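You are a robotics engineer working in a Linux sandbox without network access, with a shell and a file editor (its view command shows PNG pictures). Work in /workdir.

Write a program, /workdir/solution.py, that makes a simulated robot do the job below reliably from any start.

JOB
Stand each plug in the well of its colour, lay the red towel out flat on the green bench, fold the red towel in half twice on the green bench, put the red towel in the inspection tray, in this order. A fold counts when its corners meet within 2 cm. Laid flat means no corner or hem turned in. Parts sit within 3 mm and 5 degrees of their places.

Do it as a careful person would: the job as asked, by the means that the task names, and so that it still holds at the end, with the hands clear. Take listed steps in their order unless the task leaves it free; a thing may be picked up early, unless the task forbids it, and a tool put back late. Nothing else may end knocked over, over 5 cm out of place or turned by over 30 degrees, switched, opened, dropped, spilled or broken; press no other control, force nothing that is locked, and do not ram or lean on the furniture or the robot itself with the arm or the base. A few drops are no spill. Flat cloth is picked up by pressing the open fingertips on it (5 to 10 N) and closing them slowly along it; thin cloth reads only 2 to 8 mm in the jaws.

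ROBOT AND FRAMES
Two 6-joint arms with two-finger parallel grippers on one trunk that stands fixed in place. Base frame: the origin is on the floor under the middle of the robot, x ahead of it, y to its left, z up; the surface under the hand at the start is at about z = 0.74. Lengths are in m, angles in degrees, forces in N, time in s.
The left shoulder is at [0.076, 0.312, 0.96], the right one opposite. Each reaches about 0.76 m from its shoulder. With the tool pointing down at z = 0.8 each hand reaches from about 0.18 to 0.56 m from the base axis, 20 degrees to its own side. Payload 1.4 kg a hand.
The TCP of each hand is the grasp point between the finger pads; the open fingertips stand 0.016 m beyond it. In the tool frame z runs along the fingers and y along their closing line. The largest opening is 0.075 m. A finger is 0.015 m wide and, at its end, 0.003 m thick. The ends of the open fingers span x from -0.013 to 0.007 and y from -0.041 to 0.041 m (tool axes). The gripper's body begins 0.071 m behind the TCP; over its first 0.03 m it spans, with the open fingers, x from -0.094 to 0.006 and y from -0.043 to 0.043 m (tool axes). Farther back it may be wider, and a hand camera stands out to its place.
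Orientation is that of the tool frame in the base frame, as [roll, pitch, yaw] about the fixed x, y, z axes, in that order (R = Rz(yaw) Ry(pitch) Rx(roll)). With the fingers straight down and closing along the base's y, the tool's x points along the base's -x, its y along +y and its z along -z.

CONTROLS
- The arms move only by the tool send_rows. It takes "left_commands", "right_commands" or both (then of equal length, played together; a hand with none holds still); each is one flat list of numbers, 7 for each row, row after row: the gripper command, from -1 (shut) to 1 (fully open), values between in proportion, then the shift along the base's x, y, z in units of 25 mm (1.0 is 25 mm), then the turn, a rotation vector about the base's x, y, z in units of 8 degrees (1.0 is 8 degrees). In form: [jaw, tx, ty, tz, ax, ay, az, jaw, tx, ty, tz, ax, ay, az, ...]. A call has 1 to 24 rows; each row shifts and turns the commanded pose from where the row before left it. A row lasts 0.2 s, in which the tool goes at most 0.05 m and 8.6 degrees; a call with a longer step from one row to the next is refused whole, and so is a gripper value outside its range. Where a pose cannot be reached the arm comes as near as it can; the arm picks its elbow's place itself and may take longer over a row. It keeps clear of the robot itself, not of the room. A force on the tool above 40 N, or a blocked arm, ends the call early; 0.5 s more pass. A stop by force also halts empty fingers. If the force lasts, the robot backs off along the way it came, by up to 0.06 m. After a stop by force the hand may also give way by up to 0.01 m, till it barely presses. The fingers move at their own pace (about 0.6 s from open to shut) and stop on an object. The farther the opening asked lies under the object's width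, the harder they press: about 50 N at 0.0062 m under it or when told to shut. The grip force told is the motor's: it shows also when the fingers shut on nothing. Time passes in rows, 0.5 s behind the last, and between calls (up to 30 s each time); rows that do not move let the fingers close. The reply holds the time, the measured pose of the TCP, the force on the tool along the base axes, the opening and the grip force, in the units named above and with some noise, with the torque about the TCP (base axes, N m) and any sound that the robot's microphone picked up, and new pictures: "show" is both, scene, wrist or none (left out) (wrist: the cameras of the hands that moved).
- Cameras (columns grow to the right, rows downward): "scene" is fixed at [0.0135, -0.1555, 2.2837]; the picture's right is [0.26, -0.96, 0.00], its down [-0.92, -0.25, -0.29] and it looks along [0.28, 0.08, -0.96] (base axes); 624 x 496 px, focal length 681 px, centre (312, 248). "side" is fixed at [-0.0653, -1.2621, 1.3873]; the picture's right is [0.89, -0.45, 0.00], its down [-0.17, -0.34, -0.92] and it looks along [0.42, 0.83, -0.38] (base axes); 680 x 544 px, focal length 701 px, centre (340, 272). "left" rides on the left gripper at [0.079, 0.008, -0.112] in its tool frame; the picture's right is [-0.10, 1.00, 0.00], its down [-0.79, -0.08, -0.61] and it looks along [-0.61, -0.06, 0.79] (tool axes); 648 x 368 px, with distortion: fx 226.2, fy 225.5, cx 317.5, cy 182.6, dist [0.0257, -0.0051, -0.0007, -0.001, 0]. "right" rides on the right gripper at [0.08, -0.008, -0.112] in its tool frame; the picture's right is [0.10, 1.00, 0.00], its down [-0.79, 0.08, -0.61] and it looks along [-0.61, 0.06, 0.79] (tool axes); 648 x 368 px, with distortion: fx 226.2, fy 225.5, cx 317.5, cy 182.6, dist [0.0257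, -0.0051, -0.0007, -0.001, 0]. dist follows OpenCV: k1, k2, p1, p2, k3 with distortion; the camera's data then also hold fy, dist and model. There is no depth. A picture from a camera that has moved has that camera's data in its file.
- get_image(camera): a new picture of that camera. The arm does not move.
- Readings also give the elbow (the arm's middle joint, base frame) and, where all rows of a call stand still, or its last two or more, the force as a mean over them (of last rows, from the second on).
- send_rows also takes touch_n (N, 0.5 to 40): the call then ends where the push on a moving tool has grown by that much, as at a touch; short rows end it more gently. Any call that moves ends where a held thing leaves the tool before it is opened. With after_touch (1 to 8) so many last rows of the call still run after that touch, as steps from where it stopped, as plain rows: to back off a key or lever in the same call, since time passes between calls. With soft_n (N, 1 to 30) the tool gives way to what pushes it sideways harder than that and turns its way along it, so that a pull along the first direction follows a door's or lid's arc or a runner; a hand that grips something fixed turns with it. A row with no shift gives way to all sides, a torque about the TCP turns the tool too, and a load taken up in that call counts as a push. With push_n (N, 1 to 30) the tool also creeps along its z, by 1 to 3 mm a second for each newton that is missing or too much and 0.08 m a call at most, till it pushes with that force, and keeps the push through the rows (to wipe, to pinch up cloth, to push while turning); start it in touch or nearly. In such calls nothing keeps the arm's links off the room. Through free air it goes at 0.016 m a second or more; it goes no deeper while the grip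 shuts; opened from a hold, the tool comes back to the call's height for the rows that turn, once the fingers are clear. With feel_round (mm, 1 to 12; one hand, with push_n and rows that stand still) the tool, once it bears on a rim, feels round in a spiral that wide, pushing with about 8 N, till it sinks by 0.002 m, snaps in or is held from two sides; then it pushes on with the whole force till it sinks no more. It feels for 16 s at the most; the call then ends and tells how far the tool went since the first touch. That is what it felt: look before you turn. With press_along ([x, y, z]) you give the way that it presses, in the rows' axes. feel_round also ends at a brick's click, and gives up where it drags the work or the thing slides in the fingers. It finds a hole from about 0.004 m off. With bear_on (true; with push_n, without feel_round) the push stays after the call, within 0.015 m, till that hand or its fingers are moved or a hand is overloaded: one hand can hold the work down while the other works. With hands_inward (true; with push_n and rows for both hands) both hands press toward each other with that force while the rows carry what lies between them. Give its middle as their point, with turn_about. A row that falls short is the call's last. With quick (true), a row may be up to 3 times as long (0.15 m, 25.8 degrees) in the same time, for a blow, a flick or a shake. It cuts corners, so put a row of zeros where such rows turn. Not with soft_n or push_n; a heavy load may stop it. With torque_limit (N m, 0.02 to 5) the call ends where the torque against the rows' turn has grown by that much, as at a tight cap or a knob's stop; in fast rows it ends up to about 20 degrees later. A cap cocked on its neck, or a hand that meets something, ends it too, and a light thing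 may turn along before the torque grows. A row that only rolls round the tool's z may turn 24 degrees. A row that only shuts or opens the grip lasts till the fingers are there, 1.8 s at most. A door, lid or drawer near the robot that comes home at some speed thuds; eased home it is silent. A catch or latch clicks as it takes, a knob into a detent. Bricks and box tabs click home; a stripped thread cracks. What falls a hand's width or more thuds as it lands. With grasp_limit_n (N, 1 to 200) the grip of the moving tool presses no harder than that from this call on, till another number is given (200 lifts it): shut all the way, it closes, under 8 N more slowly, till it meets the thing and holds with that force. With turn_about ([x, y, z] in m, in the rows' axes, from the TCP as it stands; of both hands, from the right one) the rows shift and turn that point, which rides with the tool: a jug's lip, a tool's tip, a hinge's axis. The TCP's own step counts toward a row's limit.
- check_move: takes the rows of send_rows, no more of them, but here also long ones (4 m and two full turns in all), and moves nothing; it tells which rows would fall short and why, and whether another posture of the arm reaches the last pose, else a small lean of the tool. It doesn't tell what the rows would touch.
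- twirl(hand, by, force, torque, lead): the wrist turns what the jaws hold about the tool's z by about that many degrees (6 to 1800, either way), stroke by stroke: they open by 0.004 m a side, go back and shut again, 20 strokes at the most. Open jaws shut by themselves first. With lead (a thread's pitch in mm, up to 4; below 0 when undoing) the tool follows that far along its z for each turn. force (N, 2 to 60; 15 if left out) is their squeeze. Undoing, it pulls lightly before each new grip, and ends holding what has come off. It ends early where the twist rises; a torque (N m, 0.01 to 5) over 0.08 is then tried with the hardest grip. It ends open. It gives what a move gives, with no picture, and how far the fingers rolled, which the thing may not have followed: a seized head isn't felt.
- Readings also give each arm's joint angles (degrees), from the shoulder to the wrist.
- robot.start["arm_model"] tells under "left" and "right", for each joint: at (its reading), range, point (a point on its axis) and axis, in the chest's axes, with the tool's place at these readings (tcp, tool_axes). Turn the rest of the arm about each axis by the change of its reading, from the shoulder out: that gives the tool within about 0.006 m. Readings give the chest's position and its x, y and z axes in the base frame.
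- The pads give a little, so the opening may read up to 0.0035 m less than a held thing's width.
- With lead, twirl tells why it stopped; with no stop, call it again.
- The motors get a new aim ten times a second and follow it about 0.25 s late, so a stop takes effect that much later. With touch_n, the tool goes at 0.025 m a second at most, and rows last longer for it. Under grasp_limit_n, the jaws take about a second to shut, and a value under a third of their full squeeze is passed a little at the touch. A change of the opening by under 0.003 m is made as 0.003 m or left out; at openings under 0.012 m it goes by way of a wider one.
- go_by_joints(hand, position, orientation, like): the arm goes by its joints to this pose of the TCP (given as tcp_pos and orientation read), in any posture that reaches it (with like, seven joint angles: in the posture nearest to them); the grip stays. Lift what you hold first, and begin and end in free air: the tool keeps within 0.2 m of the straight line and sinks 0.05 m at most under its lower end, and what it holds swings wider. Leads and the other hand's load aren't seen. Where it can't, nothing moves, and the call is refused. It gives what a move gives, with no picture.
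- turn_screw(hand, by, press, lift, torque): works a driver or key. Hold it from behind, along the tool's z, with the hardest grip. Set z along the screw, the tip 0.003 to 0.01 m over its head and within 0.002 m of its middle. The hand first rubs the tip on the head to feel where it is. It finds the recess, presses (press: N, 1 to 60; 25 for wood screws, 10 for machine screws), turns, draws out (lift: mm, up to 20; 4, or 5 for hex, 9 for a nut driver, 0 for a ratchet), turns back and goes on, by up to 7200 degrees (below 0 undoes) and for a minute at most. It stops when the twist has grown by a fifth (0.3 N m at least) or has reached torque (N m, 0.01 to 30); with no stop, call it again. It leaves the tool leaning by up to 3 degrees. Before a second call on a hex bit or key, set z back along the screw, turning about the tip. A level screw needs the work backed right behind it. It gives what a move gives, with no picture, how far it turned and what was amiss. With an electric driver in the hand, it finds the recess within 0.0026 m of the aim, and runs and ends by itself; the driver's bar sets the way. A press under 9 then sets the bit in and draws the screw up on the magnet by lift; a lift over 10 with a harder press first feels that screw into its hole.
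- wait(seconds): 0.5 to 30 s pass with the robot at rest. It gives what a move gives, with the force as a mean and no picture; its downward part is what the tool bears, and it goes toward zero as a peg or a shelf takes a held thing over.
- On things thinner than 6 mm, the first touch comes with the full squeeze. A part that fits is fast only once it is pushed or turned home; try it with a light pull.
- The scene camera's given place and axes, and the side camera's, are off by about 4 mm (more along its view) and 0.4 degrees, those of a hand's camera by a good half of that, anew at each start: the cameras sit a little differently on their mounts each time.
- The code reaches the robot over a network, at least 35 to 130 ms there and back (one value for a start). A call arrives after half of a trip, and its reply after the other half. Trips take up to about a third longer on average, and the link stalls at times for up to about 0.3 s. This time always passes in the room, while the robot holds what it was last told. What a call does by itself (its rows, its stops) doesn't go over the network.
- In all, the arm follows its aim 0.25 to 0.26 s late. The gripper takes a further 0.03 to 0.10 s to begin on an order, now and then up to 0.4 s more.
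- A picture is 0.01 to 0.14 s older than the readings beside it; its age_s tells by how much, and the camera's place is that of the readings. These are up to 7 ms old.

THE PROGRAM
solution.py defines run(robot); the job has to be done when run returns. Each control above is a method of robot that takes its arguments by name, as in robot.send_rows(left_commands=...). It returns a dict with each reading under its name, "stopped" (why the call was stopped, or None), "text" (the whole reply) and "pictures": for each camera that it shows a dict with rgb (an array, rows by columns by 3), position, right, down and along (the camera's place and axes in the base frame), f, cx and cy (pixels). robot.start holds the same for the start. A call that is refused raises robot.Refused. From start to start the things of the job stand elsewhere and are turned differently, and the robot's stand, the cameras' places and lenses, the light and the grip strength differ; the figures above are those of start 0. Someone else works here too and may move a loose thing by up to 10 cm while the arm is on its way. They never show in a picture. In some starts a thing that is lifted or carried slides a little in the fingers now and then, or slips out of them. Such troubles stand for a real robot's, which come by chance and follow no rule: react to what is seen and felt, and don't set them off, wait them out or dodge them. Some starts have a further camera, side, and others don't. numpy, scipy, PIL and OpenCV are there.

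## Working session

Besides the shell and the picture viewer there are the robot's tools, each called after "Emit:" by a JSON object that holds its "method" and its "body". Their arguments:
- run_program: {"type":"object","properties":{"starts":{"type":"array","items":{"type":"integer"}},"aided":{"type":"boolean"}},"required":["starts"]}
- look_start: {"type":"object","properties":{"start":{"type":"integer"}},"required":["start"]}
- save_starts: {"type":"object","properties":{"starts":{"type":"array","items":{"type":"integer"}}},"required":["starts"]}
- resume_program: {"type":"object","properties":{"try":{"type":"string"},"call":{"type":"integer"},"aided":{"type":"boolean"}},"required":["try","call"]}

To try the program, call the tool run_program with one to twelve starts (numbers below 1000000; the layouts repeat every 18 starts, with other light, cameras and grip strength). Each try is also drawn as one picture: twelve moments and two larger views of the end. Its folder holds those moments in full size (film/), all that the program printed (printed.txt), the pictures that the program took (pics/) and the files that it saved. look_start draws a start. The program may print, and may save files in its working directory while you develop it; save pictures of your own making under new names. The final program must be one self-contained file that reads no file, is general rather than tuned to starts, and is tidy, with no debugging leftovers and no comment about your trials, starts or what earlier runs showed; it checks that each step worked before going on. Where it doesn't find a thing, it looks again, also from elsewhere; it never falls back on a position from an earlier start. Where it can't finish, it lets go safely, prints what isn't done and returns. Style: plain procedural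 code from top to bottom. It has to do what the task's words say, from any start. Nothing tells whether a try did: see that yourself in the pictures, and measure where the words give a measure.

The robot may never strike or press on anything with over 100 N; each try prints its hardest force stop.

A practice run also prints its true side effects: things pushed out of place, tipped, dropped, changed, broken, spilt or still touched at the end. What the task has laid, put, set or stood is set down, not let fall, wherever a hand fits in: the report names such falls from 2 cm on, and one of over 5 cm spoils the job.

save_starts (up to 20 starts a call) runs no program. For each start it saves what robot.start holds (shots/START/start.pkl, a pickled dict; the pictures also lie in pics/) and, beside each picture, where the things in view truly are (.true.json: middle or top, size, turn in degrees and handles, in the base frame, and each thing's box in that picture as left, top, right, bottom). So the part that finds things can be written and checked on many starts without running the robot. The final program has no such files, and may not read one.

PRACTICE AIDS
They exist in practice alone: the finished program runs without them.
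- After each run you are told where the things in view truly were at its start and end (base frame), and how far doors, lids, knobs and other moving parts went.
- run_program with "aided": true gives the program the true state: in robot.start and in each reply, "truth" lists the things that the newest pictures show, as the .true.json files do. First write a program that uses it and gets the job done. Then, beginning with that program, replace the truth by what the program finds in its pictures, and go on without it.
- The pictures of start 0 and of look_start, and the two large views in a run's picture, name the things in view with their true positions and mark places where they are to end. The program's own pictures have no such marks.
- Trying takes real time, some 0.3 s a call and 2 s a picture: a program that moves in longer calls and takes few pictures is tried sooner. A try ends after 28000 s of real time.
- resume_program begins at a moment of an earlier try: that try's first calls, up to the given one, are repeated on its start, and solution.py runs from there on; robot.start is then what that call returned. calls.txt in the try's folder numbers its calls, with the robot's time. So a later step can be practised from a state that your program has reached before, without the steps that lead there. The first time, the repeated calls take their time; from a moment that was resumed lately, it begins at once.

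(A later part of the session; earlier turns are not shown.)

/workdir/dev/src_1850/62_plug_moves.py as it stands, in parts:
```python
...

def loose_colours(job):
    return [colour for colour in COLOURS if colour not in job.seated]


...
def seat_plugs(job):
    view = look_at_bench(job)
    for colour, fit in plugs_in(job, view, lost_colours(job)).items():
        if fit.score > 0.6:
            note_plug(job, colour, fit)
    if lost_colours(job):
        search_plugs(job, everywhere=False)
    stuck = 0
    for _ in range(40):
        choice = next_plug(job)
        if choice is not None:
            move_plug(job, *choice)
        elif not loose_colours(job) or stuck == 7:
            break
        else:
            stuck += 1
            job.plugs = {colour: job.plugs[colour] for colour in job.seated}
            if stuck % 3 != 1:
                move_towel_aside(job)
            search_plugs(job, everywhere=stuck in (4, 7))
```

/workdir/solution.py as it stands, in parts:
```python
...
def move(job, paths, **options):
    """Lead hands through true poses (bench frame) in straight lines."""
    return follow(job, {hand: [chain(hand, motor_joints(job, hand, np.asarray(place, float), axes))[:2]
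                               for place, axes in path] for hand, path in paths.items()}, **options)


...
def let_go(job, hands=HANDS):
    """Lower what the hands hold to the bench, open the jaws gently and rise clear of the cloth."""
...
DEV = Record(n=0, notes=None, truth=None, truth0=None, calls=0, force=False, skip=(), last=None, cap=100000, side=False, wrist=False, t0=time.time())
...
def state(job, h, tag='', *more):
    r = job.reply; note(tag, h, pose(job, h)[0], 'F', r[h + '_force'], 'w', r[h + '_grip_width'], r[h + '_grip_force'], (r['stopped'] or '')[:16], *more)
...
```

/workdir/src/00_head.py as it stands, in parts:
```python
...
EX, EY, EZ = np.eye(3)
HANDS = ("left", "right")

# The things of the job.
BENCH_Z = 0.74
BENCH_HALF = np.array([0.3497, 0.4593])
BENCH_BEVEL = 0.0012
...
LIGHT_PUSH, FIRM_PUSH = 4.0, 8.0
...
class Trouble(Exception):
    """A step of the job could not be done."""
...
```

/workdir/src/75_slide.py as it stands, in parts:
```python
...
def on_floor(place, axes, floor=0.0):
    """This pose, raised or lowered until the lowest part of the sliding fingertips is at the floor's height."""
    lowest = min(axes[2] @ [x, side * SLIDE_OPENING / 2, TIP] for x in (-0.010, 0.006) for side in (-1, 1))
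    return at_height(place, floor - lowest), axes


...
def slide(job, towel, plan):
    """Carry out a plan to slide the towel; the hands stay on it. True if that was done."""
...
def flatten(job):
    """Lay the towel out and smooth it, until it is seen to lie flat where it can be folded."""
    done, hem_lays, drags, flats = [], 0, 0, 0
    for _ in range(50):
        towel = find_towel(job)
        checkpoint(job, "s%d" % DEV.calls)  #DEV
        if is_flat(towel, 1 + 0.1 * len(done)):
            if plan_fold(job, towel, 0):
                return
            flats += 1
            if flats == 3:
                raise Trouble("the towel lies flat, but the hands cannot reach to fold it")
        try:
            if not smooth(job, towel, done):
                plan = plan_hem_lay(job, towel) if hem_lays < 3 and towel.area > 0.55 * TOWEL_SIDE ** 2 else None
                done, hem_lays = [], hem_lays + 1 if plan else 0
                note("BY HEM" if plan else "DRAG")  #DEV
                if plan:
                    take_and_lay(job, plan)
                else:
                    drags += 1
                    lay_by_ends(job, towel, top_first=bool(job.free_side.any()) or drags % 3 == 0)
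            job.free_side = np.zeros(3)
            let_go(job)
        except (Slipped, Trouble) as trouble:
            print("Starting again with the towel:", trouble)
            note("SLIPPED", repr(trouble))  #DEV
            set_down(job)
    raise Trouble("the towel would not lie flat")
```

```bash
cd /workdir; cat src/74_spread.py src/50_calibrate.py | grep -v '#DEV$'; for s in 30 31 22; do tail -n 1 runs/119_start$s/calls.txt | cut -c1-80; grep -E "CHECKPOINT (cal|plugs|fold_once|end)" runs/119_start$s/notes.txt | cut -c1-80; done
```

```text
# ---------------------------------------------------------------- spreading the towel

def between_arms(job):
    return (arm_base(job, "left") + arm_base(job, "right")) / 2


def lay_lane(job, span):
    """The far and the near end of the free way along which a towel of this width is laid out."""
    y = np.clip(between_arms(job)[1], job.rack[1] + TRAY_HALF + 0.055 + span / 2, BENCH_HALF[1] - 0.04 - span / 2)
    xs = np.arange(-BENCH_HALF[0] + 0.035, 0.08, 0.005)
    lines = np.stack(np.meshgrid(xs, y + np.linspace(-0.5, 0.5, 5) * span, 0.07, indexing="ij"), -1).reshape(len(xs), -1, 3)
    gaps = fixed_distance(job, lines).min(1)
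    return np.array([xs[gaps > 0.03][-1], y, 0.0]), np.array([xs[gaps > 0.048][0], y, 0.0])


def lay_stops(job, span, margin):
    """The way of the middle between two hands that hang the towel up and lay it out toward the robot, up to a margin
    from the lane's end. Held by a hem it is as deep as it is wide; held across, the wider it is the less deep."""
    depth = min(TOWEL_SIDE - 0.008, 0.12 / span)
    far, near = lay_lane(job, span)
    near[0] += margin
    far[0] = min(far[0], near[0] + max(depth + 0.06, 0.32))
    down = max(near[0] + 0.03, far[0] - 0.06 - 1.2 * depth)
    return np.array([[x, near[1], z] for x, z in ((far[0], depth + 0.04), (far[0], depth + 0.008), (far[0] - 0.05, depth - 0.022),
                                                 (down, 0.045), (near[0], 0.022), (near[0], 0.006))])


def hang_keys(job, plan):
    """Keys that lift the towel from two holds and bring it to the start of its way, stretched all along."""
    left, right = (hold.point for hold in plan.holds)
    span, line = length((left - right)[:2]), heading(left - right)
    turn, start, end = wrapped(np.pi / 2 - line), (left + right) / 2, lay_stops(job, span, plan.margin)[0]
    keys = {}
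    for hold, side in zip(plan.holds, (0.5, -0.5)):
        keys[hold.hand] = [(at_height(hold.point, 0.04), hold.axes)]
        for share in np.linspace(0, 1, 2 + int(abs(turn) / 0.25)):
            middle = at_height(start + share * (end - start), np.interp(share, [0, 0.5], [0.12, end[2]]))
            keys[hold.hand].append(upright(job, hold.hand, middle + side * span * direction(line + share * turn),
                                           plan.yaws[hold.hand] - (1 - share) * turn))
    return keys


def lay_keys(job, plan, span):
    return {hand: [upright(job, hand, middle + side * span * EY, plan.yaws[hand]) for middle in lay_stops(job, span, plan.margin)[1:]]
            for hand, side in zip(HANDS, (0.5, -0.5))}


def draw_taut(job):
    """Move the hands apart until the cloth between them pulls. Returns the span at which it is just straight."""
    for step in range(24):
        line, span = unit(tip(job, "left") - tip(job, "right")), length(tip(job, "left") - tip(job, "right"))
        pulls = [-side * np.array(job.reply[hand + "_force"]) @ job.frame @ line for hand, side in zip(HANDS, (1, -1))]
        if step and min(pulls) > 4:
            return span - 0.004
        if span > 0.53 or not send(job, {hand: [[-1, *job.frame @ line * side * 0.1, 0, 0, 0]] * 2 + [[-1, 0, 0, 0, 0, 0, 0]] * 2
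                                         for hand, side in zip(HANDS, (1, -1))}):
            break
    raise Trouble("the towel does not pull between the hands")


def lay_out(job, plan):
    """Lift the towel by the two holds of a plan and lay it out. The hands keep hold."""
    lead(job, hang_keys(job, plan), speed=0.12, rest=1)
    keys = lay_keys(job, plan, draw_taut(job))
    lead(job, keys, speed=0.10, rest=1)


def plan_lay(job, choices, inside=None):
    """The best pair of holds (from a list of left and right ones) to lay the towel out by, and the yaws that they
    then take; or None. The corners of a hem are turned to face the side on which a point inside the towel lies.
    Held otherwise, the towel may fall toward the robot, so it is kept away from the edge of the bench."""
    plans, middle = [], lay_lane(job, 0.3)[1] + 0.15 * EX
    for holds in choices:
        line, span = heading(holds[0].point - holds[1].point), length(holds[0].point - holds[1].point)
        turn, yaws, cost = wrapped(np.pi / 2 - line), {}, 0.0
        for hold, side in zip(holds, (0.5, -0.5)):
            yaws[hold.hand] = hold.yaw + turn
            if inside is not None:
                across = line + np.pi / 2 * np.sign(wrapped(heading(inside - hold.point) - line))
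                yaws[hold.hand] += 0.8 * wrapped(across - hold.closing)
            possible = tool_yaw(upright(job, hold.hand, middle + side * span * EY, yaws[hold.hand])[1])
            cost += hold.cost + 4 * abs(wrapped(possible - yaws[hold.hand]))
        plans.append(Record(cost=cost + turn ** 2, holds=holds, yaws=yaws, span=span, margin=0.085 * (inside is None)))
    for plan in sorted(plans, key=lambda plan: plan.cost)[:12]:
        starts = {hold.hand: (ground_place(hold.point, hold.axes), hold.axes) for hold in plan.holds}
        hang, lay = hang_keys(job, plan), lay_keys(job, plan, plan.span)
        if tip_paths(job, {hand: hang[hand] + lay[hand] for hand in HANDS}, starts):
            return plan
    return None


def plan_hem(job, towel, hem):
    around = surroundings(job)
    return plan_lay(job, [holds for ends in (hem.ends, hem.ends[::-1]) for holds in itertools.product(
        *(corner_holds(job, around, hand, end)[:4] for hand, end in zip(HANDS, ends)))], towel.middle)


def take_and_lay(job, plan):
    if all(take_corner(job, hold) for hold in plan.holds):
        lay_out(job, plan)


def plan_beside(job, kept, corner, inside=None):
    """Plan to lay the towel out by a hold that one hand keeps and by a corner for the other hand."""
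    axes = pose(job, kept.hand)[1]
    now = Record(hand=kept.hand, point=tip(job, kept.hand), axes=axes, yaw=tool_yaw(axes), cost=0.0,
                 closing=kept.closing + tool_yaw(axes) - kept.yaw)
    holds = corner_holds(job, surroundings(job), other_hand(kept.hand), corner)[:6]
    return plan_lay(job, [(now, hold) if kept.hand == "left" else (hold, now) for hold in holds], inside)


def drag_keys(job, hand, hanging):
    """Keys to hang the towel up from one hand and draw it out along the bench toward that hand's side."""
    start, way = (job.rack[1] + 0.21, 1) if hand == "left" else (min(arm_base(job, "left")[1], 0.38), -1)
    travel = min(hanging, start - job.rack[1] - 0.15) if hand == "right" else hanging
    stops = ((0.0, hanging + 0.05), (0.0, hanging), (travel - 0.07, hanging - travel + 0.08), (travel + 0.02, hanging - travel + 0.05))
    return [upright(job, hand, np.array([-0.16, start + way * gone, height])) for gone, height in stops]


def plan_drag(job, towel, any_hand=False):
    """The best hold to hang the towel up from a hand that can then draw it out, or from any hand; or None.
    A folded towel is taken where its free corners lie."""
    around, holds = surroundings(job), []
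    for hand in HANDS:
        keys = drag_keys(job, hand, LONGEST_HANG)
        if any_hand or all(eased(job, hand, *key) for key in keys):
            effort = 5 * length(keys[0][0] - arm_base(job, hand)) + 20 * keys[-1][0][2]
            holds += [Record(**{**vars(hold), "cost": hold.cost + 1.5 * corner.angle + effort + 12 * corner.inward @ job.free_side})
                      for corner in outline_corners(towel) for hold in corner_holds(job, around, hand, corner)[:1]]
    return min(holds, key=lambda hold: hold.cost, default=None)


def drag_out(job, hold):
    """Draw the towel out from one hand: its trailing end is then a corner. Returns a plan to take that too, or None."""
    hanging, plan = LONGEST_HANG, None
    for _ in range(2):
        keys, here = drag_keys(job, hold.hand, hanging), tip(job, hold.hand)
        lead(job, {hold.hand: [(here + 0.10 * EZ, pose(job, hold.hand)[1]), upright(job, hold.hand, at_height(here, hanging - 0.05)), keys[0]]}, rest=4)
        lead(job, {hold.hand: keys[1:]}, speed=0.12, rest=1)
        towel = towel_in(scene_view(job))
        if towel is None:
            return None
        end = outermost(towel, unit(at_height(keys[0][0] - keys[-1][0], 0.0)))
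        plan, hanging = plan_beside(job, hold, end), length(end.tip - tip(job, hold.hand))
        if hanging > LONGEST_HANG - 0.05 or (plan and plan.cost < 6):
            break
    return plan


def lay_by_ends(job, towel, top_first):
    """From any hold, find two corners next to each other and lay the towel out by them. The end that trails from
    one hand is a corner; what trails from that one and the first hold is a corner next to it."""
    hold = plan_drag(job, towel)
    if hold is None:
        return move_towel_aside(job)
    first, second = HANDS.index(hold.hand), HANDS.index(other_hand(hold.hand))
    park(job, HANDS[second], away=True)
    plan = take_corner(job, hold, top_first) and drag_out(job, hold)
    if not (plan and take_corner(job, plan.holds[second])):
        return
    lay_out(job, plan)
    let_go(job, [hold.hand])
    park(job, hold.hand, lay_lane(job, 0.4)[1] + np.array([[x, y, 0] for x in (0.18, 0.28, 0.38) for y in (-0.12, 0, 0.12)]))
    towel = towel_in(scene_view(job))
    plan = towel and plan_beside(job, plan.holds[second], outermost(towel, EX), towel.middle)
    if plan and take_corner(job, plan.holds[first], top_first=True):
        lay_out(job, plan)


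def move_towel_aside(job):
    """Lift the towel off whatever it may hide, or away from where only one hand reaches it, and set it down elsewhere."""
    towel = towel_in(look_at_bench(job))
    hold = towel and (plan_drag(job, towel) or plan_drag(job, towel, any_hand=True))
    if not hold:
        return
    spots = [np.array([x, y, 0.0]) for x in (-0.22, -0.08) for y in np.arange(-0.02, 0.37, 0.04)]
    ways = [[upright(job, hold.hand, at_height(spot, height)) for height in (LONGEST_HANG, 0.25, 0.05)]
            for spot in sorted(spots, key=lambda spot: -min(length(spot - towel.middle), 0.3))]
    keys = next((way for way in ways if all(eased(job, hold.hand, *key) for key in way)), None)
    park(job, other_hand(hold.hand), away=True)
    try:
        if keys and take_corner(job, hold):
            lead(job, {hold.hand: [(at_height(hold.point, 0.12), hold.axes),
                                   upright(job, hold.hand, at_height(towel.middle, LONGEST_HANG))] + keys}, speed=0.12)
    except Slipped:
        pass
    let_go(job)


# ---------------------------------------------------------------- the hand cameras, which also calibrate the arms

def gripper_mask(view, place, axes, opening):
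    mask = np.zeros(view.light.shape, np.uint8)
    body = np.array([[x, y, z] for x, z in ((0.008, -0.060), (-0.094, -0.060), (0.008, -0.13)) for y in (-0.048, 0.048)])
    for corners in (finger_corners(opening, -1), finger_corners(opening, 1), body):
        pixels = np.clip(project(view, place + corners @ axes.T), -2000, 2000)
        cv2.fillConvexPoly(mask, cv2.convexHull(pixels.astype(np.int32)), 1)
    return mask > 0


def camera_slopes(job, hand, q):
    """How the camera's place and turn depend on the arm's errors."""
    errors = job.arms[hand].errors
    place, axes = camera_pose(job, hand, q, errors)
    moved = [camera_pose(job, hand, q, errors + 1e-4 * step) for step in np.eye(len(errors))]
    return np.stack([np.r_[p - place, rotation_vector(a @ axes.T)] for p, a in moved], 1) / 1e-4


def rough_turn(view, edge_sets, pivot):
    """The turn of the camera about the fingertips that best lays the model edges on those in the picture."""
    smooth = {edges.colour: cv2.GaussianBlur(getattr(view, edges.colour), (0, 0), 2) for edges in edge_sets}
    best = (-np.inf, None)
    for turn in itertools.product(np.arange(-9, 9.1, 1.5), np.arange(-9, 9.1, 1.5), (-3, -1, 1, 3)):
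        turn = np.radians(turn)
        change = np.r_[np.cross(turn, view.place - pivot), turn]
        score = -200 * turn @ turn
        for edges in edge_sets:
            _, pixels, across = edge_pixels(nudged(view, change), edges)
            if len(pixels):
                rise = np.diff(sample(smooth[edges.colour], np.stack([pixels - 5 * across, pixels + 5 * across], 1)))
                score += np.sum(np.maximum(rise[:, 0], 0) * (sample(view.hidden, pixels) < 0.5))
        best = max(best, (score, change), key=lambda entry: entry[0])
    return best[1]


def with_picture(job, camera):
    """The latest readings with a new picture."""
    return {**job.reply, "pictures": job.robot.get_image(camera=camera)["pictures"]}


def hand_view(job, hand, reply=None):
    """A picture from a hand's camera. The edges of the bench and the rack in it fix where that camera truly is,
    and improve the estimate of the arm's errors. view.tool is the true pose of the tool."""
    job.reply = reply or with_picture(job, hand)
    picture = job.reply["pictures"][hand]
    arm, q = job.arms[hand], read_joints(job, hand)
    view = add_colours(raw_view(picture))
    view.place, view.axes = camera_pose(job, hand, q, arm.errors)
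    place, axes = true_pose(job, hand, q)
    view.gripper = gripper_mask(view, place, axes, job.reply[hand + "_grip_width"])
    view.hidden = (grown(view.gripper, 4) | arm_mask(job, view, other_hand(hand)) | stand_mask(job, view)).astype(np.float32)
    edge_sets = [bench_edges()]
    if job.rack is not None:
        edge_sets += [rack_edges(job.rack)] + [well_edges(job.rack, [c]) for c in COLOURS if c not in job.seated]
    slopes = camera_slopes(job, hand, q)
    doubt = slopes @ arm.doubt @ slopes.T + np.diag([0.0012] * 3 + [0.004] * 3) ** 2
    unsure = np.trace(doubt[3:, 3:]) > 0.025 ** 2
    start = rough_turn(view, edge_sets[:2], place) if unsure else None
    change, left, view.agreeing = fit_edges(lambda change: nudged(view, change), lambda _: edge_sets, doubt,
                                            (12, 7, 4, 2.5) if unsure else (7, 4, 2.5), start)
    surprise = change @ np.linalg.solve(doubt, change)
    if view.agreeing >= 15 and surprise < 40:
        gain = arm.doubt @ slopes.T @ np.linalg.inv(doubt)
        arm.errors = arm.errors + gain @ change
        arm.doubt = arm.doubt - gain @ (doubt - left) @ gain.T
        view = nudged(view, change)
    else:
        view.agreeing = 0
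    axes = view.axes @ (rotation(arm.errors[15:18]) @ arm.mount_axes).T
    view.tool = view.place - axes @ (arm.mount_place + arm.errors[12:15]), axes
    return view


def finger_tip(view, pixel):
    """The end of the dark finger near this pixel, or None if the background hides it."""
    offsets = np.stack(np.meshgrid(np.arange(-10, 10.1, 0.25), np.arange(-10, 16.1, 0.25)), -1)
    patch = sample(view.light, pixel + offsets)
    dark, bright = np.percentile(patch[-24:], 15), np.median(patch[:12])
    if bright < 1.6 * dark or patch[:12].min() < (dark + bright) / 2:
        return None
    finger = blobs(patch < (dark + bright) / 2)[0]
    top = np.argmax(finger.sum(1) >= 8)
    if not 8 < top < 72 or finger[top + 12].sum() > 36:
        return None
    return pixel + offsets[top:top + 6][finger[top:top + 6]].mean(0)


def fit_mount(job, hand, view):
    """Improve the estimate of the camera's mount by where it sees the fingertips. Returns how many it saw."""
    arm, seen = job.arms[hand], 0
    for side in (-1, 1):
        tip = np.array([0.0052, side * (job.reply[hand + "_grip_width"] / 2 + 0.002), TIP])

        def expected(errors):
            mounted = {"place": arm.mount_place + errors[12:15], "axes": rotation(errors[15:18]) @ arm.mount_axes}
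            return project(Record(**{**vars(view), **mounted}), tip)

        pixel = expected(arm.errors)
        found = finger_tip(view, pixel)
        if found is not None:
            slopes = np.stack([expected(arm.errors + 1e-4 * step) - pixel for step in np.eye(len(arm.errors))], 1) / 1e-4
            doubt = slopes @ arm.doubt @ slopes.T + 0.5 ** 2 * np.eye(2)
            if (found - pixel) @ np.linalg.solve(doubt, found - pixel) < 20:
                gain = arm.doubt @ slopes.T @ np.linalg.inv(doubt)
                arm.errors, arm.doubt = arm.errors + gain @ (found - pixel), arm.doubt - gain @ slopes @ arm.doubt
                seen += 1
    return seen


def fit_arm(job, hand, replies):
    """Fit an arm's errors to some pictures. The first fit can go astray, so each picture in turn is tried as the first.
    Returns how many pictures agree."""
    arm, fits = job.arms[hand], []
    usual = arm.errors, arm.doubt
    for first in range(len(replies)):
        (arm.errors, arm.doubt), agreeing = usual, []
        for reply in replies[first:] + replies[:first]:
            view = hand_view(job, hand, reply)
            fit_mount(job, hand, view)
            agreeing.append(view.agreeing)
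        fits.append(Record(total=sum(agreeing), good=np.sum(np.array(agreeing) > 35), errors=arm.errors, doubt=arm.doubt))
        if fits[-1].good >= max(3, 0.7 * len(replies)):
            break
    best = max(fits, key=lambda fit: fit.total)
    arm.errors, arm.doubt, job.reply = best.errors, best.doubt, replies[-1]
    return best.good


def calibrate(job, hand):
    """Look at the bench from poses all over the arm's range, to learn its errors and its camera's mount."""
    base, replies = arm_base(job, hand), []
    for x, y, turn in ((-0.22, 0.15, 0), (-0.25, 0.36, 40), (-0.10, 0.36, -30), (-0.12, 0.0, 35), (-0.25, -0.10, -40),
                       (-0.22, -0.32, 10), (-0.10, -0.32, -35), (-0.30, 0.10, 70)):
        out, distance = heading([x, y] - base[:2]), length([x, y] - base[:2])
        place = at_height(base + direction(out) * np.clip(distance, 0.27, 0.52), 0.17)
        axes = tool_axes(out / 2 + np.radians(turn), np.radians(np.interp(distance, [0.3, 0.52], [5, 35])), out)
        q = motor_joints(job, hand, place, axes)
        if distance < 0.75 and slack(q) > 3 and room(job, hand, q) > 0.025:
            swing(job, hand, q, rest=1)
            replies.append(with_picture(job, hand))
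    if not replies or fit_arm(job, hand, replies) < 2:
        raise Trouble("the %s hand's camera could not be matched to the bench" % hand)


def find_leaflet(view):
    """The leaning leaflet at the back of the bench: the middle of its foot, its axes and half its width; or None."""
    points = map_points()
    taken = (top_view(view, view.bench) < 0.5) & (top_view(view, view.red) < 0.5) & (top_view(view, view.light) > 0)
    pale = top_view(view, view.light) > 1.15 * np.median(view.light[view.bench > 0.6])
    paper = taken & pale & np.all(np.abs(points[..., :2]) < BENCH_HALF - 0.01, -1) & (points[..., 0] > -0.08)
    parts = [part for part in blobs(grown(shrunk(grown(paper, 2), 5), 3)) if part.sum() * CELL ** 2 > 0.02]
    if not parts:
        return None
    columns = np.flatnonzero(parts[0].any(0))
    front = map_place(np.stack([parts[0].argmax(0)[columns], columns], 1))
    best = max(((np.abs(front @ direction(yaw)[:2] - offset) < 0.004).sum(), yaw, offset)
               for yaw in np.radians(np.arange(-30, 30.1, 1)) for offset in np.sort(front @ direction(yaw)[:2])[:40:8])
    _, yaw, offset = best
    across = front[np.abs(front @ direction(yaw)[:2] - offset) < 0.006] @ direction(yaw + np.pi / 2)[:2]
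    foot = offset * direction(yaw) + (across.min() + across.max()) / 2 * direction(yaw + np.pi / 2)
    return Record(foot=foot, axes=rotation(EZ * yaw) @ rotation(EY * np.radians(27)),
                  half=max(0.215, np.ptp(across) / 2))


def survey(job):
    """Find the bench, the tray and the leaflet, and calibrate both arms against them."""
    for attempt in range(4):
        if find_bench(job):
            break
        for hand in HANDS:
            park(job, hand, away=True)
    else:
        raise Trouble("the bench was not found")
    everywhere = map_points()[::25, ::25].reshape(-1, 3)
    everywhere = everywhere[np.all(np.abs(everywhere[:, :2]) < BENCH_HALF, 1)]
    for attempt in range(4):
        for hand in HANDS:
            park(job, hand, everywhere if attempt % 2 == 0 else None, away=attempt % 2 == 1)
        view = scene_view(job)
        job.rack, job.leaflet = find_rack(view), find_leaflet(view)
        if job.rack is not None:
            break
    else:
        raise Trouble("the tray was not found")
    return view


def new_job(robot):
    return Record(robot=robot, reply=robot.start, origin=BENCH_Z * EZ, frame=np.eye(3), scene=None, rack=None,
                  leaflet=None, plugs={}, seated=set(), confirmed=set(), tries=dict.fromkeys(COLOURS, 0), misses=[],
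                  towel_map=None, free_side=np.zeros(3), arms={hand: new_arm(robot.start, hand) for hand in HANDS})
500 885.7 s get_image
[33] CHECKPOINT cal call 33 clock 54.1
[362] CHECKPOINT plugs call 362 clock 658.7
500 804.0 s send_rows
[36] CHECKPOINT cal call 36 clock 57.1
[300] CHECKPOINT plugs call 300 clock 469.3
[421] CHECKPOINT fold_once call 421 clock 667.5
500 862.5 s get_image
[33] CHECKPOINT cal call 33 clock 58.5
[296] CHECKPOINT plugs call 296 clock 506.3
[435] CHECKPOINT fold_once call 435 clock 740.1
```

```bash
cd /workdir; cat dev/bb.sh | head -30; grep -n "clock" dev/devtools.py src/*.py | cut -c1-160; grep -n "job.reply = " src/*.py | cut -c1-160; sed -n '/^def scene_view/,/^def /p' src/30_views.py; grep -n "def glide" -A8 src/75_slide.py | cut -c1-170; grep -n "def plan_fold" -A20 src/76_fold.py | tail -n 6 | cut -c1-120
```

```text
#!/bin/bash
cd /workdir; cat src/*.py dev/devtools.py dev/batch_tail.py dev/variants.py > solution.py; python3 -m py_compile solution.py && wc -l solution.py; python3 -m pyflakes solution.py 2>&1 | head
dev/devtools.py:46:    note('CHECKPOINT', name, 'call', DEV.calls, 'clock', job.reply.get('clock'))
src/72_outline.py:6:    """What a view shows of the towel: the places that it covers, its outline (anticlockwise), middle and area; or None."""
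src/72_outline.py:45:    """The tips of the outline, anticlockwise."""
src/72_outline.py:71:    """The corners (anticlockwise) of a towel that lies about as a rectangle. Beside its tip, each has the place where
src/40_motion.py:93:        job.reply = job.robot.send_rows(**commands, **options, **last)
src/50_calibrate.py:47:    job.reply = reply or with_picture(job, hand)
src/50_calibrate.py:132:    arm.errors, arm.doubt, job.reply = best.errors, best.doubt, replies[-1]
def scene_view(job, reply=None):
    picture = (reply or job.robot.get_image(camera="scene"))["pictures"]["scene"]
    view = add_colours(raw_view(picture))
    view.place, view.axes = job.scene.place, job.scene.axes
    view.hidden = (arm_mask(job, view, "left") | arm_mask(job, view, "right") | stand_mask(job, view)).astype(np.float32)
    dev_view(job, "scene", view, picture)  #DEV
    return view


def rack_likeness(view, rack):
49:def glide(job, plan, poses):
50-    """Lead hands that were pressed down at these poses along the paths of a plan."""
51-    floors = {hand: pose(job, hand)[0][2] - poses[hand][0][2] for hand in poses}
52-    note("slide", plan.cost, floors)  #DEV
53-    done = move(job, {hand: [on_floor(*step, floors[hand]) for step in plan.paths[hand]] for hand in poses},
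54-                speed=0.06, push_n=LIGHT_PUSH, press_along=[0, 0, -1])
55-    [state(job, hand, "slid") for hand in poses]  #DEV
56-    return done
57-
129-    plan = next(filter(None, (best_carry(job, choices, -EX, stops, np.radians(46), 0.0035) for stops in ways)), None
130-    note("FOLD", folds, plan and (plan.cost, [(h.point, round(np.degrees(wrapped(h.yaw))), round(np.degrees(np.arcco
131-    return plan
132-
133-
134-def plan_half_turn(job, towel):
```

```bash
cd /workdir; cat src/10_geometry.py src/20_arm.py src/30_views.py | grep -v '#DEV$'
```

```text
# ---------------------------------------------------------------- geometry

def unit(v):
    v = np.asarray(v, float)
    return v / np.maximum(np.linalg.norm(v, axis=-1, keepdims=True), 1e-12)


def length(v):
    return np.linalg.norm(v, axis=-1)


def rotation(vector):
    return cv2.Rodrigues(np.asarray(vector, float))[0]


def rotation_vector(matrix):
    return cv2.Rodrigues(np.ascontiguousarray(matrix))[0].ravel()


def at_height(xy, z):
    xy = np.asarray(xy, float)[..., :2]
    return np.concatenate([xy, np.full(xy.shape[:-1] + (1,), z)], -1)


def heading(v):
    return np.arctan2(v[1], v[0])


def direction(angle):
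    return np.array([np.cos(angle), np.sin(angle), 0.0])


def tool_axes(yaw, lean=0.0, toward=None):
    """Fingers down with the camera behind them as seen along yaw, then leant so that
    the fingers point toward a heading (by default toward yaw)."""
    toward = yaw if toward is None else toward
    return rotation(np.cross(direction(toward), EZ) * lean) @ rotation(EZ * yaw) @ np.diag([-1.0, 1.0, -1.0])


def project(view, points):
    local = (np.asarray(points, float) - view.place) @ view.axes
    x, y = np.moveaxis(local[..., :2] / np.maximum(local[..., 2:], 1e-4), -1, 0)
    k1, k2, p1, p2, k3 = view.dist
    r2 = np.minimum(x * x + y * y, 4.0)
    gain = 1 + k1 * r2 + k2 * r2 ** 2 + k3 * r2 ** 3
    bent = [x * gain + 2 * p1 * x * y + p2 * (r2 + 2 * x * x), y * gain + p1 * (r2 + 2 * y * y) + 2 * p2 * x * y]
    return np.stack(bent, -1) * view.focal + view.centre


def rays(view, pixels):
    pixels = np.asarray(pixels, float)
    lens = np.array([[view.focal[0], 0, view.centre[0]], [0, view.focal[1], view.centre[1]], [0, 0, 1]])
    flat = cv2.undistortPoints(pixels.reshape(-1, 1, 2), lens, view.dist).reshape(pixels.shape)
    return unit(at_height(flat, 1.0) @ view.axes.T)


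def on_plane(view, pixels, z=0.0):
    ray = rays(view, pixels)
    return view.place + ray * ((z - view.place[2]) / np.minimum(ray[..., 2:], -1e-3))


def in_picture(view, pixels, border=1):
    height, width = view.rgb.shape[:2]
    return np.all((pixels >= border) & (pixels <= np.array([width, height]) - 1 - border), -1)


def sample(image, pixels):
    """Values of an image between its pixels."""
    pixels = np.asarray(pixels, np.float32)
    flat = pixels.reshape(-1, 2)
    flat = np.vstack([flat, np.zeros((-len(flat) % 256, 2), np.float32)]).reshape(-1, 256, 2)
    values = cv2.remap(image.astype(np.float32, copy=False), flat, None, cv2.INTER_LINEAR,
                       borderMode=cv2.BORDER_REPLICATE)
    return values.reshape((-1,) + image.shape[2:])[:pixels.size // 2].reshape(pixels.shape[:-1] + image.shape[2:])


def shape_mask(view, corners):
    """The pixels that a convex shape covers."""
    points = np.vstack([np.linspace(a, b, 12) for a, b in itertools.combinations(corners, 2)])
    points = points[unit(points - view.place) @ view.axes[:, 2] > 0.45]
    mask = np.zeros(view.light.shape, np.uint8)
    if len(points) > 2:
        cv2.fillConvexPoly(mask, cv2.convexHull(np.round(project(view, points)).astype(np.int32)), 1)
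    return mask > 0


def nudged(view, change):
    """The view with its camera shifted by change[:3] and turned by change[3:]."""
    return Record(**{**vars(view), "place": view.place + change[:3], "axes": rotation(change[3:]) @ view.axes})


def map_points(z=0.0):
    x, y = (np.arange(-half, half, CELL) + CELL / 2 for half in MAP_HALF)
    return at_height(np.stack(np.meshgrid(x, y, indexing="ij"), -1), z)


def map_place(cells):
    return (np.asarray(cells, float) + 0.5) * CELL - MAP_HALF


def map_value(chart, points):
    cells = (np.asarray(points, float)[..., :2] + MAP_HALF) / CELL - 0.5
    return sample(chart, cells[..., ::-1])


def top_view(view, image, z=0.0):
    """An image of this view, laid out on the map at height z; zero where the view ends."""
    pixels = project(view, map_points(z)).astype(np.float32)
    return cv2.remap(image.astype(np.float32), pixels, None, cv2.INTER_LINEAR)


def blobs(mask):
    """The connected parts of a mask, largest first."""
    count, labels, stats, _ = cv2.connectedComponentsWithStats(mask.astype(np.uint8))
    order = 1 + np.argsort(-stats[1:, cv2.CC_STAT_AREA])
    return [labels == i for i in order[:12]]


def disc(radius):
    return cv2.getStructuringElement(cv2.MORPH_ELLIPSE, (2 * radius + 1, 2 * radius + 1))


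def grown(mask, radius):
    return cv2.dilate(mask.astype(np.uint8), disc(radius)) > 0


def shrunk(mask, radius):
    return cv2.erode(mask.astype(np.uint8), disc(radius)) > 0


def bounding_rectangle(points):
    """Middle, short and long side, and the heading of the short side."""
    middle, (a, b), angle = cv2.minAreaRect(np.asarray(points, np.float32)[:, :2] * 1000)
    return np.array(middle) / 1000, min(a, b) / 1000, max(a, b) / 1000, np.radians(angle + (0 if a < b else 90))


# ---------------------------------------------------------------- the arm and its errors

def chain(hand, q):
    """TCP, tool axes, and the places of shoulder, elbow and the two wrist joints, in the base frame."""
    axes = rotation(EZ * q[0])
    shoulder = ARM_BASE[hand] + SHOULDER_OUT * axes[:, 0]
    along = lambda angle: np.sin(angle) * axes[:, 0] + np.cos(angle) * EZ
    elbow = shoulder + UPPER_ARM * along(q[1])
    wrist = elbow + FOREARM * along(q[1] + q[2] - FOREARM_BEND)
    cuff = wrist + WRIST * along(q[1] + q[2] + q[3])
    tool = axes @ rotation(EY * (q[1] + q[2] + q[3])) @ rotation(EX * q[4]) @ rotation(EZ * q[5])
    return cuff + tool @ TCP_FROM_WRIST, tool, np.array([shoulder, elbow, wrist, cuff])


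def joints_for(hand, place, axes):
    """Joint angles for a pose in the base frame; the elbow's is far out of range if the pose is too far."""
    cuff = place - axes @ TCP_FROM_WRIST - ARM_BASE[hand]
    turn = heading(cuff)
    local = rotation(-EZ * turn) @ axes
    pitch = np.arctan2(local[0, 2], local[2, 2]) % (2 * np.pi)
    out = length(cuff[:2]) - SHOULDER_OUT - WRIST * np.sin(pitch)
    up = cuff[2] - WRIST * np.cos(pitch)
    cosine = (out ** 2 + up ** 2 - UPPER_ARM ** 2 - FOREARM ** 2) / (2 * UPPER_ARM * FOREARM)
    bend = np.arccos(np.clip(cosine, -1, 1)) - 3 * max(cosine - 1, 0)
    lift = np.arctan2(out, up) - np.arctan2(FOREARM * np.sin(bend), UPPER_ARM + FOREARM * np.cos(bend))
    return np.array([turn, lift, bend + FOREARM_BEND, pitch - lift - bend - FOREARM_BEND,
                     -np.arcsin(np.clip(local[1, 2], -1, 1)), np.arctan2(local[1, 0], local[1, 1])])


def read_pose(reply, hand):
    roll, pitch, yaw = np.radians(reply[hand + "_orientation"])
    return np.array(reply[hand + "_tcp_pos"]), rotation(EZ * yaw) @ rotation(EY * pitch) @ rotation(EX * roll)


def read_joints(job, hand):
    return joints_for(hand, *read_pose(job.reply, hand))


def joint_errors(q, errors):
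    """Offsets of the six joints, with the sag of the three that carry the arm."""
    hand_load = 0.2 * np.sin(q[1] + q[2] + q[3])
    elbow_load = 0.8 * np.sin(q[1] + q[2] - FOREARM_BEND) + hand_load
    loads = np.array([1.2 * np.sin(q[1]) + elbow_load, elbow_load, hand_load])
    return errors[:6] + np.r_[0, errors[6:9] * loads, 0, 0]


def true_pose(job, hand, q, errors=None):
    """Where the tool really is on the bench when the motors read q."""
    errors = job.arms[hand].errors if errors is None else errors
    place, axes, _ = chain(hand, q + joint_errors(q, errors))
    tilt = rotation([*errors[18:20], 0.0])
    return (ARM_BASE[hand] + errors[9:12] + tilt @ (place - ARM_BASE[hand]) - job.origin) @ job.frame, job.frame.T @ tilt @ axes


def motor_joints(job, hand, place, axes):
    """What the motors must read for the tool to be really at this pose."""
    errors = job.arms[hand].errors
    tilt = rotation([*errors[18:20], 0.0])
    from_base = job.frame @ place + job.origin - errors[9:12] - ARM_BASE[hand]
    q = joints_for(hand, ARM_BASE[hand] + from_base @ tilt, tilt.T @ job.frame @ axes)
    return q - joint_errors(q - joint_errors(q, errors), errors)


def pose(job, hand):
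    return true_pose(job, hand, read_joints(job, hand))


def slack(q):
    """Degrees left to the nearest end of a joint's range."""
    return np.degrees(np.minimum(q - JOINT_RANGE[:, 0], JOINT_RANGE[:, 1] - q).min())


def reach(job, hand, place, axes):
    return slack(motor_joints(job, hand, np.asarray(place, float), axes))


def arm_base(job, hand):
    return (ARM_BASE[hand] - job.origin) @ job.frame


def camera_pose(job, hand, q, errors):
    """Place and axes of a hand's camera."""
    place, axes = true_pose(job, hand, q, errors)
    arm = job.arms[hand]
    return place + axes @ (arm.mount_place + errors[12:15]), axes @ rotation(errors[15:18]) @ arm.mount_axes


def new_arm(start, hand):
    """The errors of an arm: 6 joint offsets, 3 sags, the shift of its base, shift and turn of its camera, 2 base tilts."""
    place, axes = read_pose(start, hand)
    view = raw_view(start["pictures"][hand])
    usual_errors = np.r_[np.radians([0, 0.25, -0.1, 0, 0, 0, 0.33, 0.6, 0.5]), 0.002, 0, -0.0037, 0, 0, -0.002, 0, 0, 0, 0, -0.015]
    spread = np.r_[np.radians([0.7, 0.7, 0.7, 3.2, 2.0, 2.0, 0.3, 0.6, 0.5]), [0.006] * 3, [0.002] * 3, [0.005] * 3, 0.004, 0.006]
    # The readings are about right at the fingertips, so a joint's offset comes with a shift that offsets it.
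    link = np.eye(len(spread))
    usual = np.radians([0, 25, 95, 55, 0, 0])
    for i in range(6):
        link[9:12, i] = (chain(hand, usual)[0] - chain(hand, usual + 1e-4 * np.eye(6)[i])[0]) / 1e-4
    return Record(errors=usual_errors, doubt=link @ np.diag(spread ** 2) @ link.T, opening=start[hand + "_grip_width"],
                  least_width=-1.0, mount_place=axes.T @ (view.place - place), mount_axes=axes.T @ view.axes)


# ---------------------------------------------------------------- pictures and the fixed things in them

def raw_view(picture):
    rgb = np.asarray(picture["rgb"], np.float32)
    return Record(rgb=rgb, place=np.array(picture["position"], float),
                  axes=np.stack([picture["right"], picture["down"], picture["along"]], 1).astype(float),
                  focal=np.array([picture["f"], picture.get("fy", picture["f"])]),
                  centre=np.array([picture["cx"], picture["cy"]]),
                  dist=np.array(picture.get("dist", np.zeros(5)), float))


def add_colours(view):
    """Take the colour cast out by the greys in the picture, and add maps of the colours that matter."""
    some = view.rgb[::4, ::4].reshape(-1, 3)
    some = some[(some.min(1) > 25) & (some.max(1) < 245)]
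    shares = some / some.mean(1, keepdims=True)
    cast = np.ones(3)
    for width in (0.14, 0.09, 0.06):
        grey = length(shares - cast) < width
        cast = np.median(shares[grey], 0) if grey.sum() > 50 else cast
    white = float(255 / cast.max())
    view.rgb = np.minimum(view.rgb / cast, white).astype(np.float32)
    view.soft = cv2.GaussianBlur(view.rgb, (0, 0), 0.7)
    red, green, blue = np.moveaxis(view.soft, -1, 0)
    view.light = (red + green + blue) / 3
    total = 3 * view.light + 30
    view.bench = np.clip(np.minimum(green - red, 1.6 * (green - blue)) / total / 0.09, -0.3, 1.2)
    view.wood = np.clip(np.minimum(red - blue, 1.6 * (green - blue)) / np.minimum(0.13 * total, 1.3 * (white - blue) + 8), -0.3, 1.2)
    view.red = (red - green - np.abs(green - blue)) / total / 0.25
    view.shades = handle_shades(view)
    return view


def rectangle_edges(half, count):
    """Points on the sides of a rectangle about the origin, and the way inward at each."""
    points, inward = [], []
    for axis, sign in itertools.product((0, 1), (-1, 1)):
        n = max(4, int(count * half[1 - axis] / half.sum() / 2))
        side = np.zeros((n, 3))
        side[:, axis] = sign * half[axis]
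        side[:, 1 - axis] = np.linspace(-0.94, 0.94, n) * half[1 - axis]
        points.append(side)
        inward.append(np.tile(-sign * np.eye(3)[axis], (n, 1)))
    return np.vstack(points), np.vstack(inward)


def bench_edges():
    points, inward = rectangle_edges(BENCH_HALF, 260)
    return Record(points=points - BENCH_BEVEL * EZ, inward=inward, colour="bench")


def in_rack(rack, points):
    """From the frame of the wooden rack of wells (its middle and heading) to the bench frame."""
    return np.asarray(points, float) @ rotation(EZ * rack[2]).T + [rack[0], rack[1], 0.0]


def well_place(rack, colour):
    return in_rack(rack, WELLS_MIDDLE + (2.5 - COLOURS.index(colour)) * WELL_PITCH * EY)


def tray_height(job, points, margin=0.0):
    """How high the tray stands at these places, with its rim and its rack made wider by a margin."""
    local = ((at_height(points, 0.0) - at_height(job.rack, 0.0)) @ rotation(EZ * job.rack[2]))[..., :2]
    from_floor = np.abs(local - [TRAY_AHEAD, 0]).max(-1)
    high = (from_floor < TRAY_HALF + 0.008 + margin) | np.all(np.abs(local) < RACK_HALF + 0.008 + margin, -1)
    return np.where(from_floor < TRAY_HALF - margin, TRAY_FLOOR, high * RACK_TOP)


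def rack_edges(rack):
    points, inward = rectangle_edges(RACK_HALF, 90)
    return Record(points=in_rack(rack, points + RACK_TOP * EZ), inward=inward @ rotation(EZ * rack[2]).T, colour="wood")


def well_edges(rack, colours):
    ring = np.array([direction(angle) for angle in np.arange(16) * np.pi / 8])
    points = [well_place(rack, c) + ring * (FOOT_RADIUS[c] + 0.0003) + (RACK_TOP - 0.0015) * EZ for c in colours]
    return Record(points=np.reshape(points, (-1, 3)), inward=np.tile(ring, (len(colours), 1)), colour="well")


def edge_pixels(view, edges):
    """Which of the edge points are in view, their pixels, and the way inward in the picture."""
    pixels = project(view, edges.points)
    seen = in_picture(view, pixels, 3) & (unit(edges.points - view.place) @ view.axes[:, 2] > 0.45)
    along = project(view, edges.points + 0.001 * np.cross(edges.inward, EZ)) - pixels
    across = unit(along[:, ::-1] * [-1, 1])
    across *= np.sign(np.sum(across * (project(view, edges.points + 0.001 * edges.inward) - pixels), 1))[:, None]
    return np.flatnonzero(seen), pixels[seen], across[seen]


def find_edges(view, edges, span):
    """Search across each edge, span pixels either way. Returns the indices, pixels and normals of the finds."""
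    index, pixels, across = edge_pixels(view, edges)
    if len(index) == 0:
        return index, pixels, across
    steps = np.arange(-span - 2, span + 2.1, 0.5)
    lines = pixels[:, None] + steps[None, :, None] * across[:, None]
    if edges.colour == "well":
        light = sample(view.light, lines)
        rise = (light[:, 8:] - light[:, :-8]) / (light[:, 8:] + 10) * (sample(view.wood, lines)[:, 8:] > 0.5) * 1.5
    else:
        colour = sample(getattr(view, edges.colour), lines)
        rise = colour[:, 8:] - np.maximum(colour[:, :-8], 0)
    usable = in_picture(view, lines) & (sample(view.hidden, lines) < 0.5)
    rise = rise * (usable[:, 8:] & usable[:, :-8])
    best = np.argmax(rise - 0.1 * np.abs(steps[4:-4]) / max(span, 4), 1)
    rows = np.arange(len(best))
    found = rise[rows, best] > 0.4
    near = best[:, None] + np.arange(9)
    slope = length(np.gradient(sample(view.soft, lines), axis=1))[rows[:, None], near]
    weight = np.maximum(slope - 0.5 * slope.max(1, keepdims=True), 0) + 1e-9
    offset = (weight * steps[near]).sum(1) / weight.sum(1)
    return index[found], (pixels + offset[:, None] * across)[found], across[found]


def fit_edges(view_of, edges_of, doubt, spans, start=None):
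    """Fit parameters (expected to be zero within the covariance doubt) so that model edges meet those in a picture.
    Returns them, their new covariance, and how many points agree."""
    values = np.zeros(len(doubt)) if start is None else start
    whiten = np.linalg.cholesky(np.linalg.inv(doubt)).T
    for span in spans:
        finds = [find_edges(view_of(values), edges, span) if span < 6 or edges.colour != "well" else None
                 for edges in edges_of(values)]
        scale = max(0.6, span / 7)

        def misses(trial):
            view = view_of(trial)
            return np.concatenate([np.sum((project(view, edges.points[find[0]]) - find[1]) * find[2], 1)
                                   for edges, find in zip(edges_of(trial), finds) if find is not None])

        for _ in range(5):
            miss = misses(values)
            slopes = np.stack([(misses(values + 1e-5 * step) - miss) / 1e-5 for step in np.eye(len(values))], 1)
            weight = 1 / (1 + (miss / scale) ** 2) / (2 * scale)
            system = np.vstack([slopes * weight[:, None], whiten])
            values = values - np.linalg.lstsq(system, np.r_[miss * weight, whiten @ values], rcond=None)[0]
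    return values, np.linalg.inv(system.T @ system), int(np.sum(np.abs(misses(values)) < 1.0))


def find_bench(job):
    """Set the bench frame from the scene camera, and correct that camera by the bench's known shape."""
    view = add_colours(raw_view(job.robot.get_image(camera="scene")["pictures"]["scene"]))
    view.hidden = np.zeros_like(view.light)
    parts = blobs(grown(shrunk(view.bench > 0.5, 1), 1))
    if not parts:
        return False
    green = sum(part for part in parts if part.sum() > 0.02 * parts[0].sum()) > 0
    middle, short, long, yaw = bounding_rectangle(on_plane(view, np.argwhere(green)[:, ::-1], BENCH_Z))
    if max(abs(short - 2 * BENCH_HALF[0]), abs(long - 2 * BENCH_HALF[1])) > 0.08:
        return False
    yaw += np.pi * (direction(yaw)[:2] @ middle < 0)

    def from_bench(change):
        origin, frame = at_height(middle + change[:2], BENCH_Z), rotation(EZ * (yaw + change[2]))
        moved = nudged(view, change[3:])
        moved.place, moved.axes = (moved.place - origin) @ frame, frame.T @ moved.axes
        return moved

    doubt = np.diag(np.array([0.03, 0.03, 0.05, 0.004, 0.004, 0.012, 0.006, 0.006, 0.006]) ** 2)
    change, _, agreeing = fit_edges(from_bench, lambda _: [bench_edges()], doubt, (16, 8, 4, 2.5))
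    job.origin, job.frame = at_height(middle + change[:2], BENCH_Z), rotation(EZ * (yaw + change[2]))
    job.scene = from_bench(change)
    return agreeing > 90


def scene_view(job, reply=None):
    picture = (reply or job.robot.get_image(camera="scene"))["pictures"]["scene"]
    view = add_colours(raw_view(picture))
    view.place, view.axes = job.scene.place, job.scene.axes
    view.hidden = (arm_mask(job, view, "left") | arm_mask(job, view, "right") | stand_mask(job, view)).astype(np.float32)
    return view


def rack_likeness(view, rack):
    """How well the view shows wood on the rack, neither wood nor bench in the tray, and bench round the two."""
    def mean(image, points):
        pixels = project(view, in_rack(rack, points))
        seen = sample(view.hidden, pixels) < 0.5
        return np.sum(np.clip(sample(image, pixels), 0, 1) * seen) / max(seen.sum(), 1)

    grid = np.stack(np.meshgrid(*[np.linspace(-0.9, 0.9, 12)] * 2), -1).reshape(-1, 2)
    ring = rectangle_edges(np.array([0.19, 0.145]), 60)[0] + (TRAY_AHEAD - RACK_HALF[0]) * EX
    return (mean(view.wood, at_height(grid * RACK_HALF, RACK_TOP)) + mean(view.bench, ring)
            - mean(np.maximum(view.wood, view.bench), at_height(grid * TRAY_HALF + [TRAY_AHEAD, 0], TRAY_FLOOR)))


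def find_rack(view):
    """Middle and heading of the wooden rack of wells, which lies across the near end of the tray; or None.
    A part of it may be hidden."""
    wood = top_view(view, view.wood, RACK_TOP) > 0.48
    wood &= np.all(np.abs(map_points()[..., :2]) < BENCH_HALF, -1)
    guesses = []
    for part in blobs(shrunk(grown(wood, 2), 2))[:4]:
        middle, *sides, yaw = bounding_rectangle(map_place(np.argwhere(part)))
        for quarter, flush in itertools.product(range(4), itertools.product((-1, 0, 1), repeat=2)):
            spare, turn = RACK_HALF - np.roll(sides, quarter) / 2, yaw + quarter * np.pi / 2
            if spare.min() > -0.012 and part.sum() * CELL ** 2 > 0.004:
                guesses.append(np.r_[middle + rotation(EZ * turn)[:2, :2] @ (flush * spare), turn])
    if not guesses:
        return None
    guess = max(guesses, key=lambda rack: rack_likeness(view, rack))
    change, _, agreeing = fit_edges(lambda _: view, lambda change: [rack_edges(guess + change)],
                                    np.diag([0.01, 0.01, 0.08]) ** 2, (5, 3, 2))
    return guess + change if agreeing > 28 and rack_likeness(view, guess + change) > 0.65 else None
```

```bash
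cd /workdir; cp -r src dev/src_1957; grep -n "scene_view(job, \|show=\|fit_mount(\|survey(" src/*.py | cut -c1-150; grep -n "ALLOW\|allowance" dev/variants.py dev/batch_tail.py | cut -c1-160
python3 - <<'E'
import re
def sub(path, old, new):
    s = open(path).read()
    assert s.count(old) == 1, (path, old, s.count(old))
    open(path, 'w').write(s.replace(old, new))

sub('src/00_head.py', 'HANDS = ("left", "right")\n', 'HANDS = ("left", "right")\n\n# After so many seconds, nothing is begun anew.\nPATIENCE = 1450\n')
sub('src/62_plug_moves.py', 'def loose_colours(job):', '''def rounds(job, most):
    """Count the rounds of a step that is repeated until it has worked, for as long as there is time."""
    return itertools.takewhile(lambda _: job.reply["clock"] < PATIENCE, range(most))


def loose_colours(job):''')
sub('src/62_plug_moves.py', 'for _ in range(40):', 'for _ in rounds(job, 40):')
sub('src/75_slide.py', 'for _ in range(50):', 'for _ in rounds(job, 50):')
sub('src/75_slide.py', 'raise Trouble("the towel would not lie flat")', 'raise Trouble("the towel did not come to lie flat in time")')
sub('src/75_slide.py', '''    done = move(job, {hand: [on_floor(*step, floors[hand]) for step in plan.paths[hand]] for hand in poses},
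                speed=0.06, push_n=LIGHT_PUSH, press_along=[0, 0, -1])
    [state(job, hand, "slid") for hand in poses]  #DEV
    return done
''', '''    return move(job, {hand: [on_floor(*step, floors[hand]) for step in plan.paths[hand]] for hand in poses},
                speed=0.06, push_n=LIGHT_PUSH, press_along=[0, 0, -1])
''')
s = open('src/76_fold.py').read()
s2 = re.sub(r'    plan = (next\(filter\(None, \(best_carry\(job, choices, -EX.*)\n    note\("FOLD".*\n    return plan\n', r'    return \1\n', s)
assert s2 != s
open('src/76_fold.py', 'w').write(s2)
sub('src/76_fold.py', '''    let_go(job)
    slide(job, towel, min(filter(None, plans), key=lambda plan: plan.cost, default=None))


def fold_again''', '''    let_go(job)
    for plan in sorted(filter(None, plans), key=lambda plan: plan.cost):
        try:
            slide(job, towel, plan)
            return
        except Trouble as trouble:
            print("The wrinkle cannot be pulled out that way:", trouble)


def fold_again''')
sub('src/50_calibrate.py', '"""Find the bench, the tray and the leaflet, and calibrate both arms against them."""\n    for attempt in range(4):', '"""Find the bench, the tray and the leaflet."""\n    for _ in range(4):')
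sub('src/50_calibrate.py', '        raise Trouble("the tray was not found")\n    return view\n', '        raise Trouble("the tray was not found")\n')
sub('src/50_calibrate.py', ' by where it sees the fingertips. Returns how many it saw."""\n    arm, seen = job.arms[hand], 0', ' by where it sees the fingertips."""\n    arm = job.arms[hand]')
sub('src/50_calibrate.py', '                seen += 1\n    return seen\n', '')
E
sed -n '/^def fit_mount/,/^def fit_arm/p' src/50_calibrate.py | cut -c1-150; dev/build.sh final; python3 dev/u6.py; grep -n "DEV\|note(\|truth\|checkpoint" solution.py | grep -v "note_plug" | head
```

```text
src/30_views.py:167:def scene_view(job, reply=None):
src/50_calibrate.py:93:def fit_mount(job, hand, view):
src/50_calibrate.py:125:            fit_mount(job, hand, view)
src/50_calibrate.py:172:def survey(job):
src/90_run.py:37:        survey(job)
dev/variants.py:7:    def has_shape(towel, folds, allowance):
dev/variants.py:8:        return shape(towel, folds, allowance) or folds == 1
def fit_mount(job, hand, view):
    """Improve the estimate of the camera's mount by where it sees the fingertips. Returns how many it saw."""
    arm, seen = job.arms[hand], 0
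    for side in (-1, 1):
        tip = np.array([0.0052, side * (job.reply[hand + "_grip_width"] / 2 + 0.002), TIP])

        def expected(errors):
            mounted = {"place": arm.mount_place + errors[12:15], "axes": rotation(errors[15:18]) @ arm.mount_axes}
            return project(Record(**{**vars(view), **mounted}), tip)

        pixel = expected(arm.errors)
        found = finger_tip(view, pixel)
        if found is not None:
            slopes = np.stack([expected(arm.errors + 1e-4 * step) - pixel for step in np.eye(len(arm.errors))], 1) / 1e-4
            doubt = slopes @ arm.doubt @ slopes.T + 0.5 ** 2 * np.eye(2)
            note("  tip", hand, side, found - pixel)  #DEV
            if (found - pixel) @ np.linalg.solve(doubt, found - pixel) < 20:
                gain = arm.doubt @ slopes.T @ np.linalg.inv(doubt)
                arm.errors, arm.doubt = arm.errors + gain @ (found - pixel), arm.doubt - gain @ slopes @ arm.doubt
                seen += 1
    return seen


def fit_arm(job, hand, replies):
2592 solution.py
undefined set()
unused []Traceback (most recent call last):
  File "<stdin>", line 43, in <module>
  File "<stdin>", line 4, in sub
AssertionError: ('src/50_calibrate.py', '        raise Trouble("the tray was not found")\n    return view\n', 0)
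```

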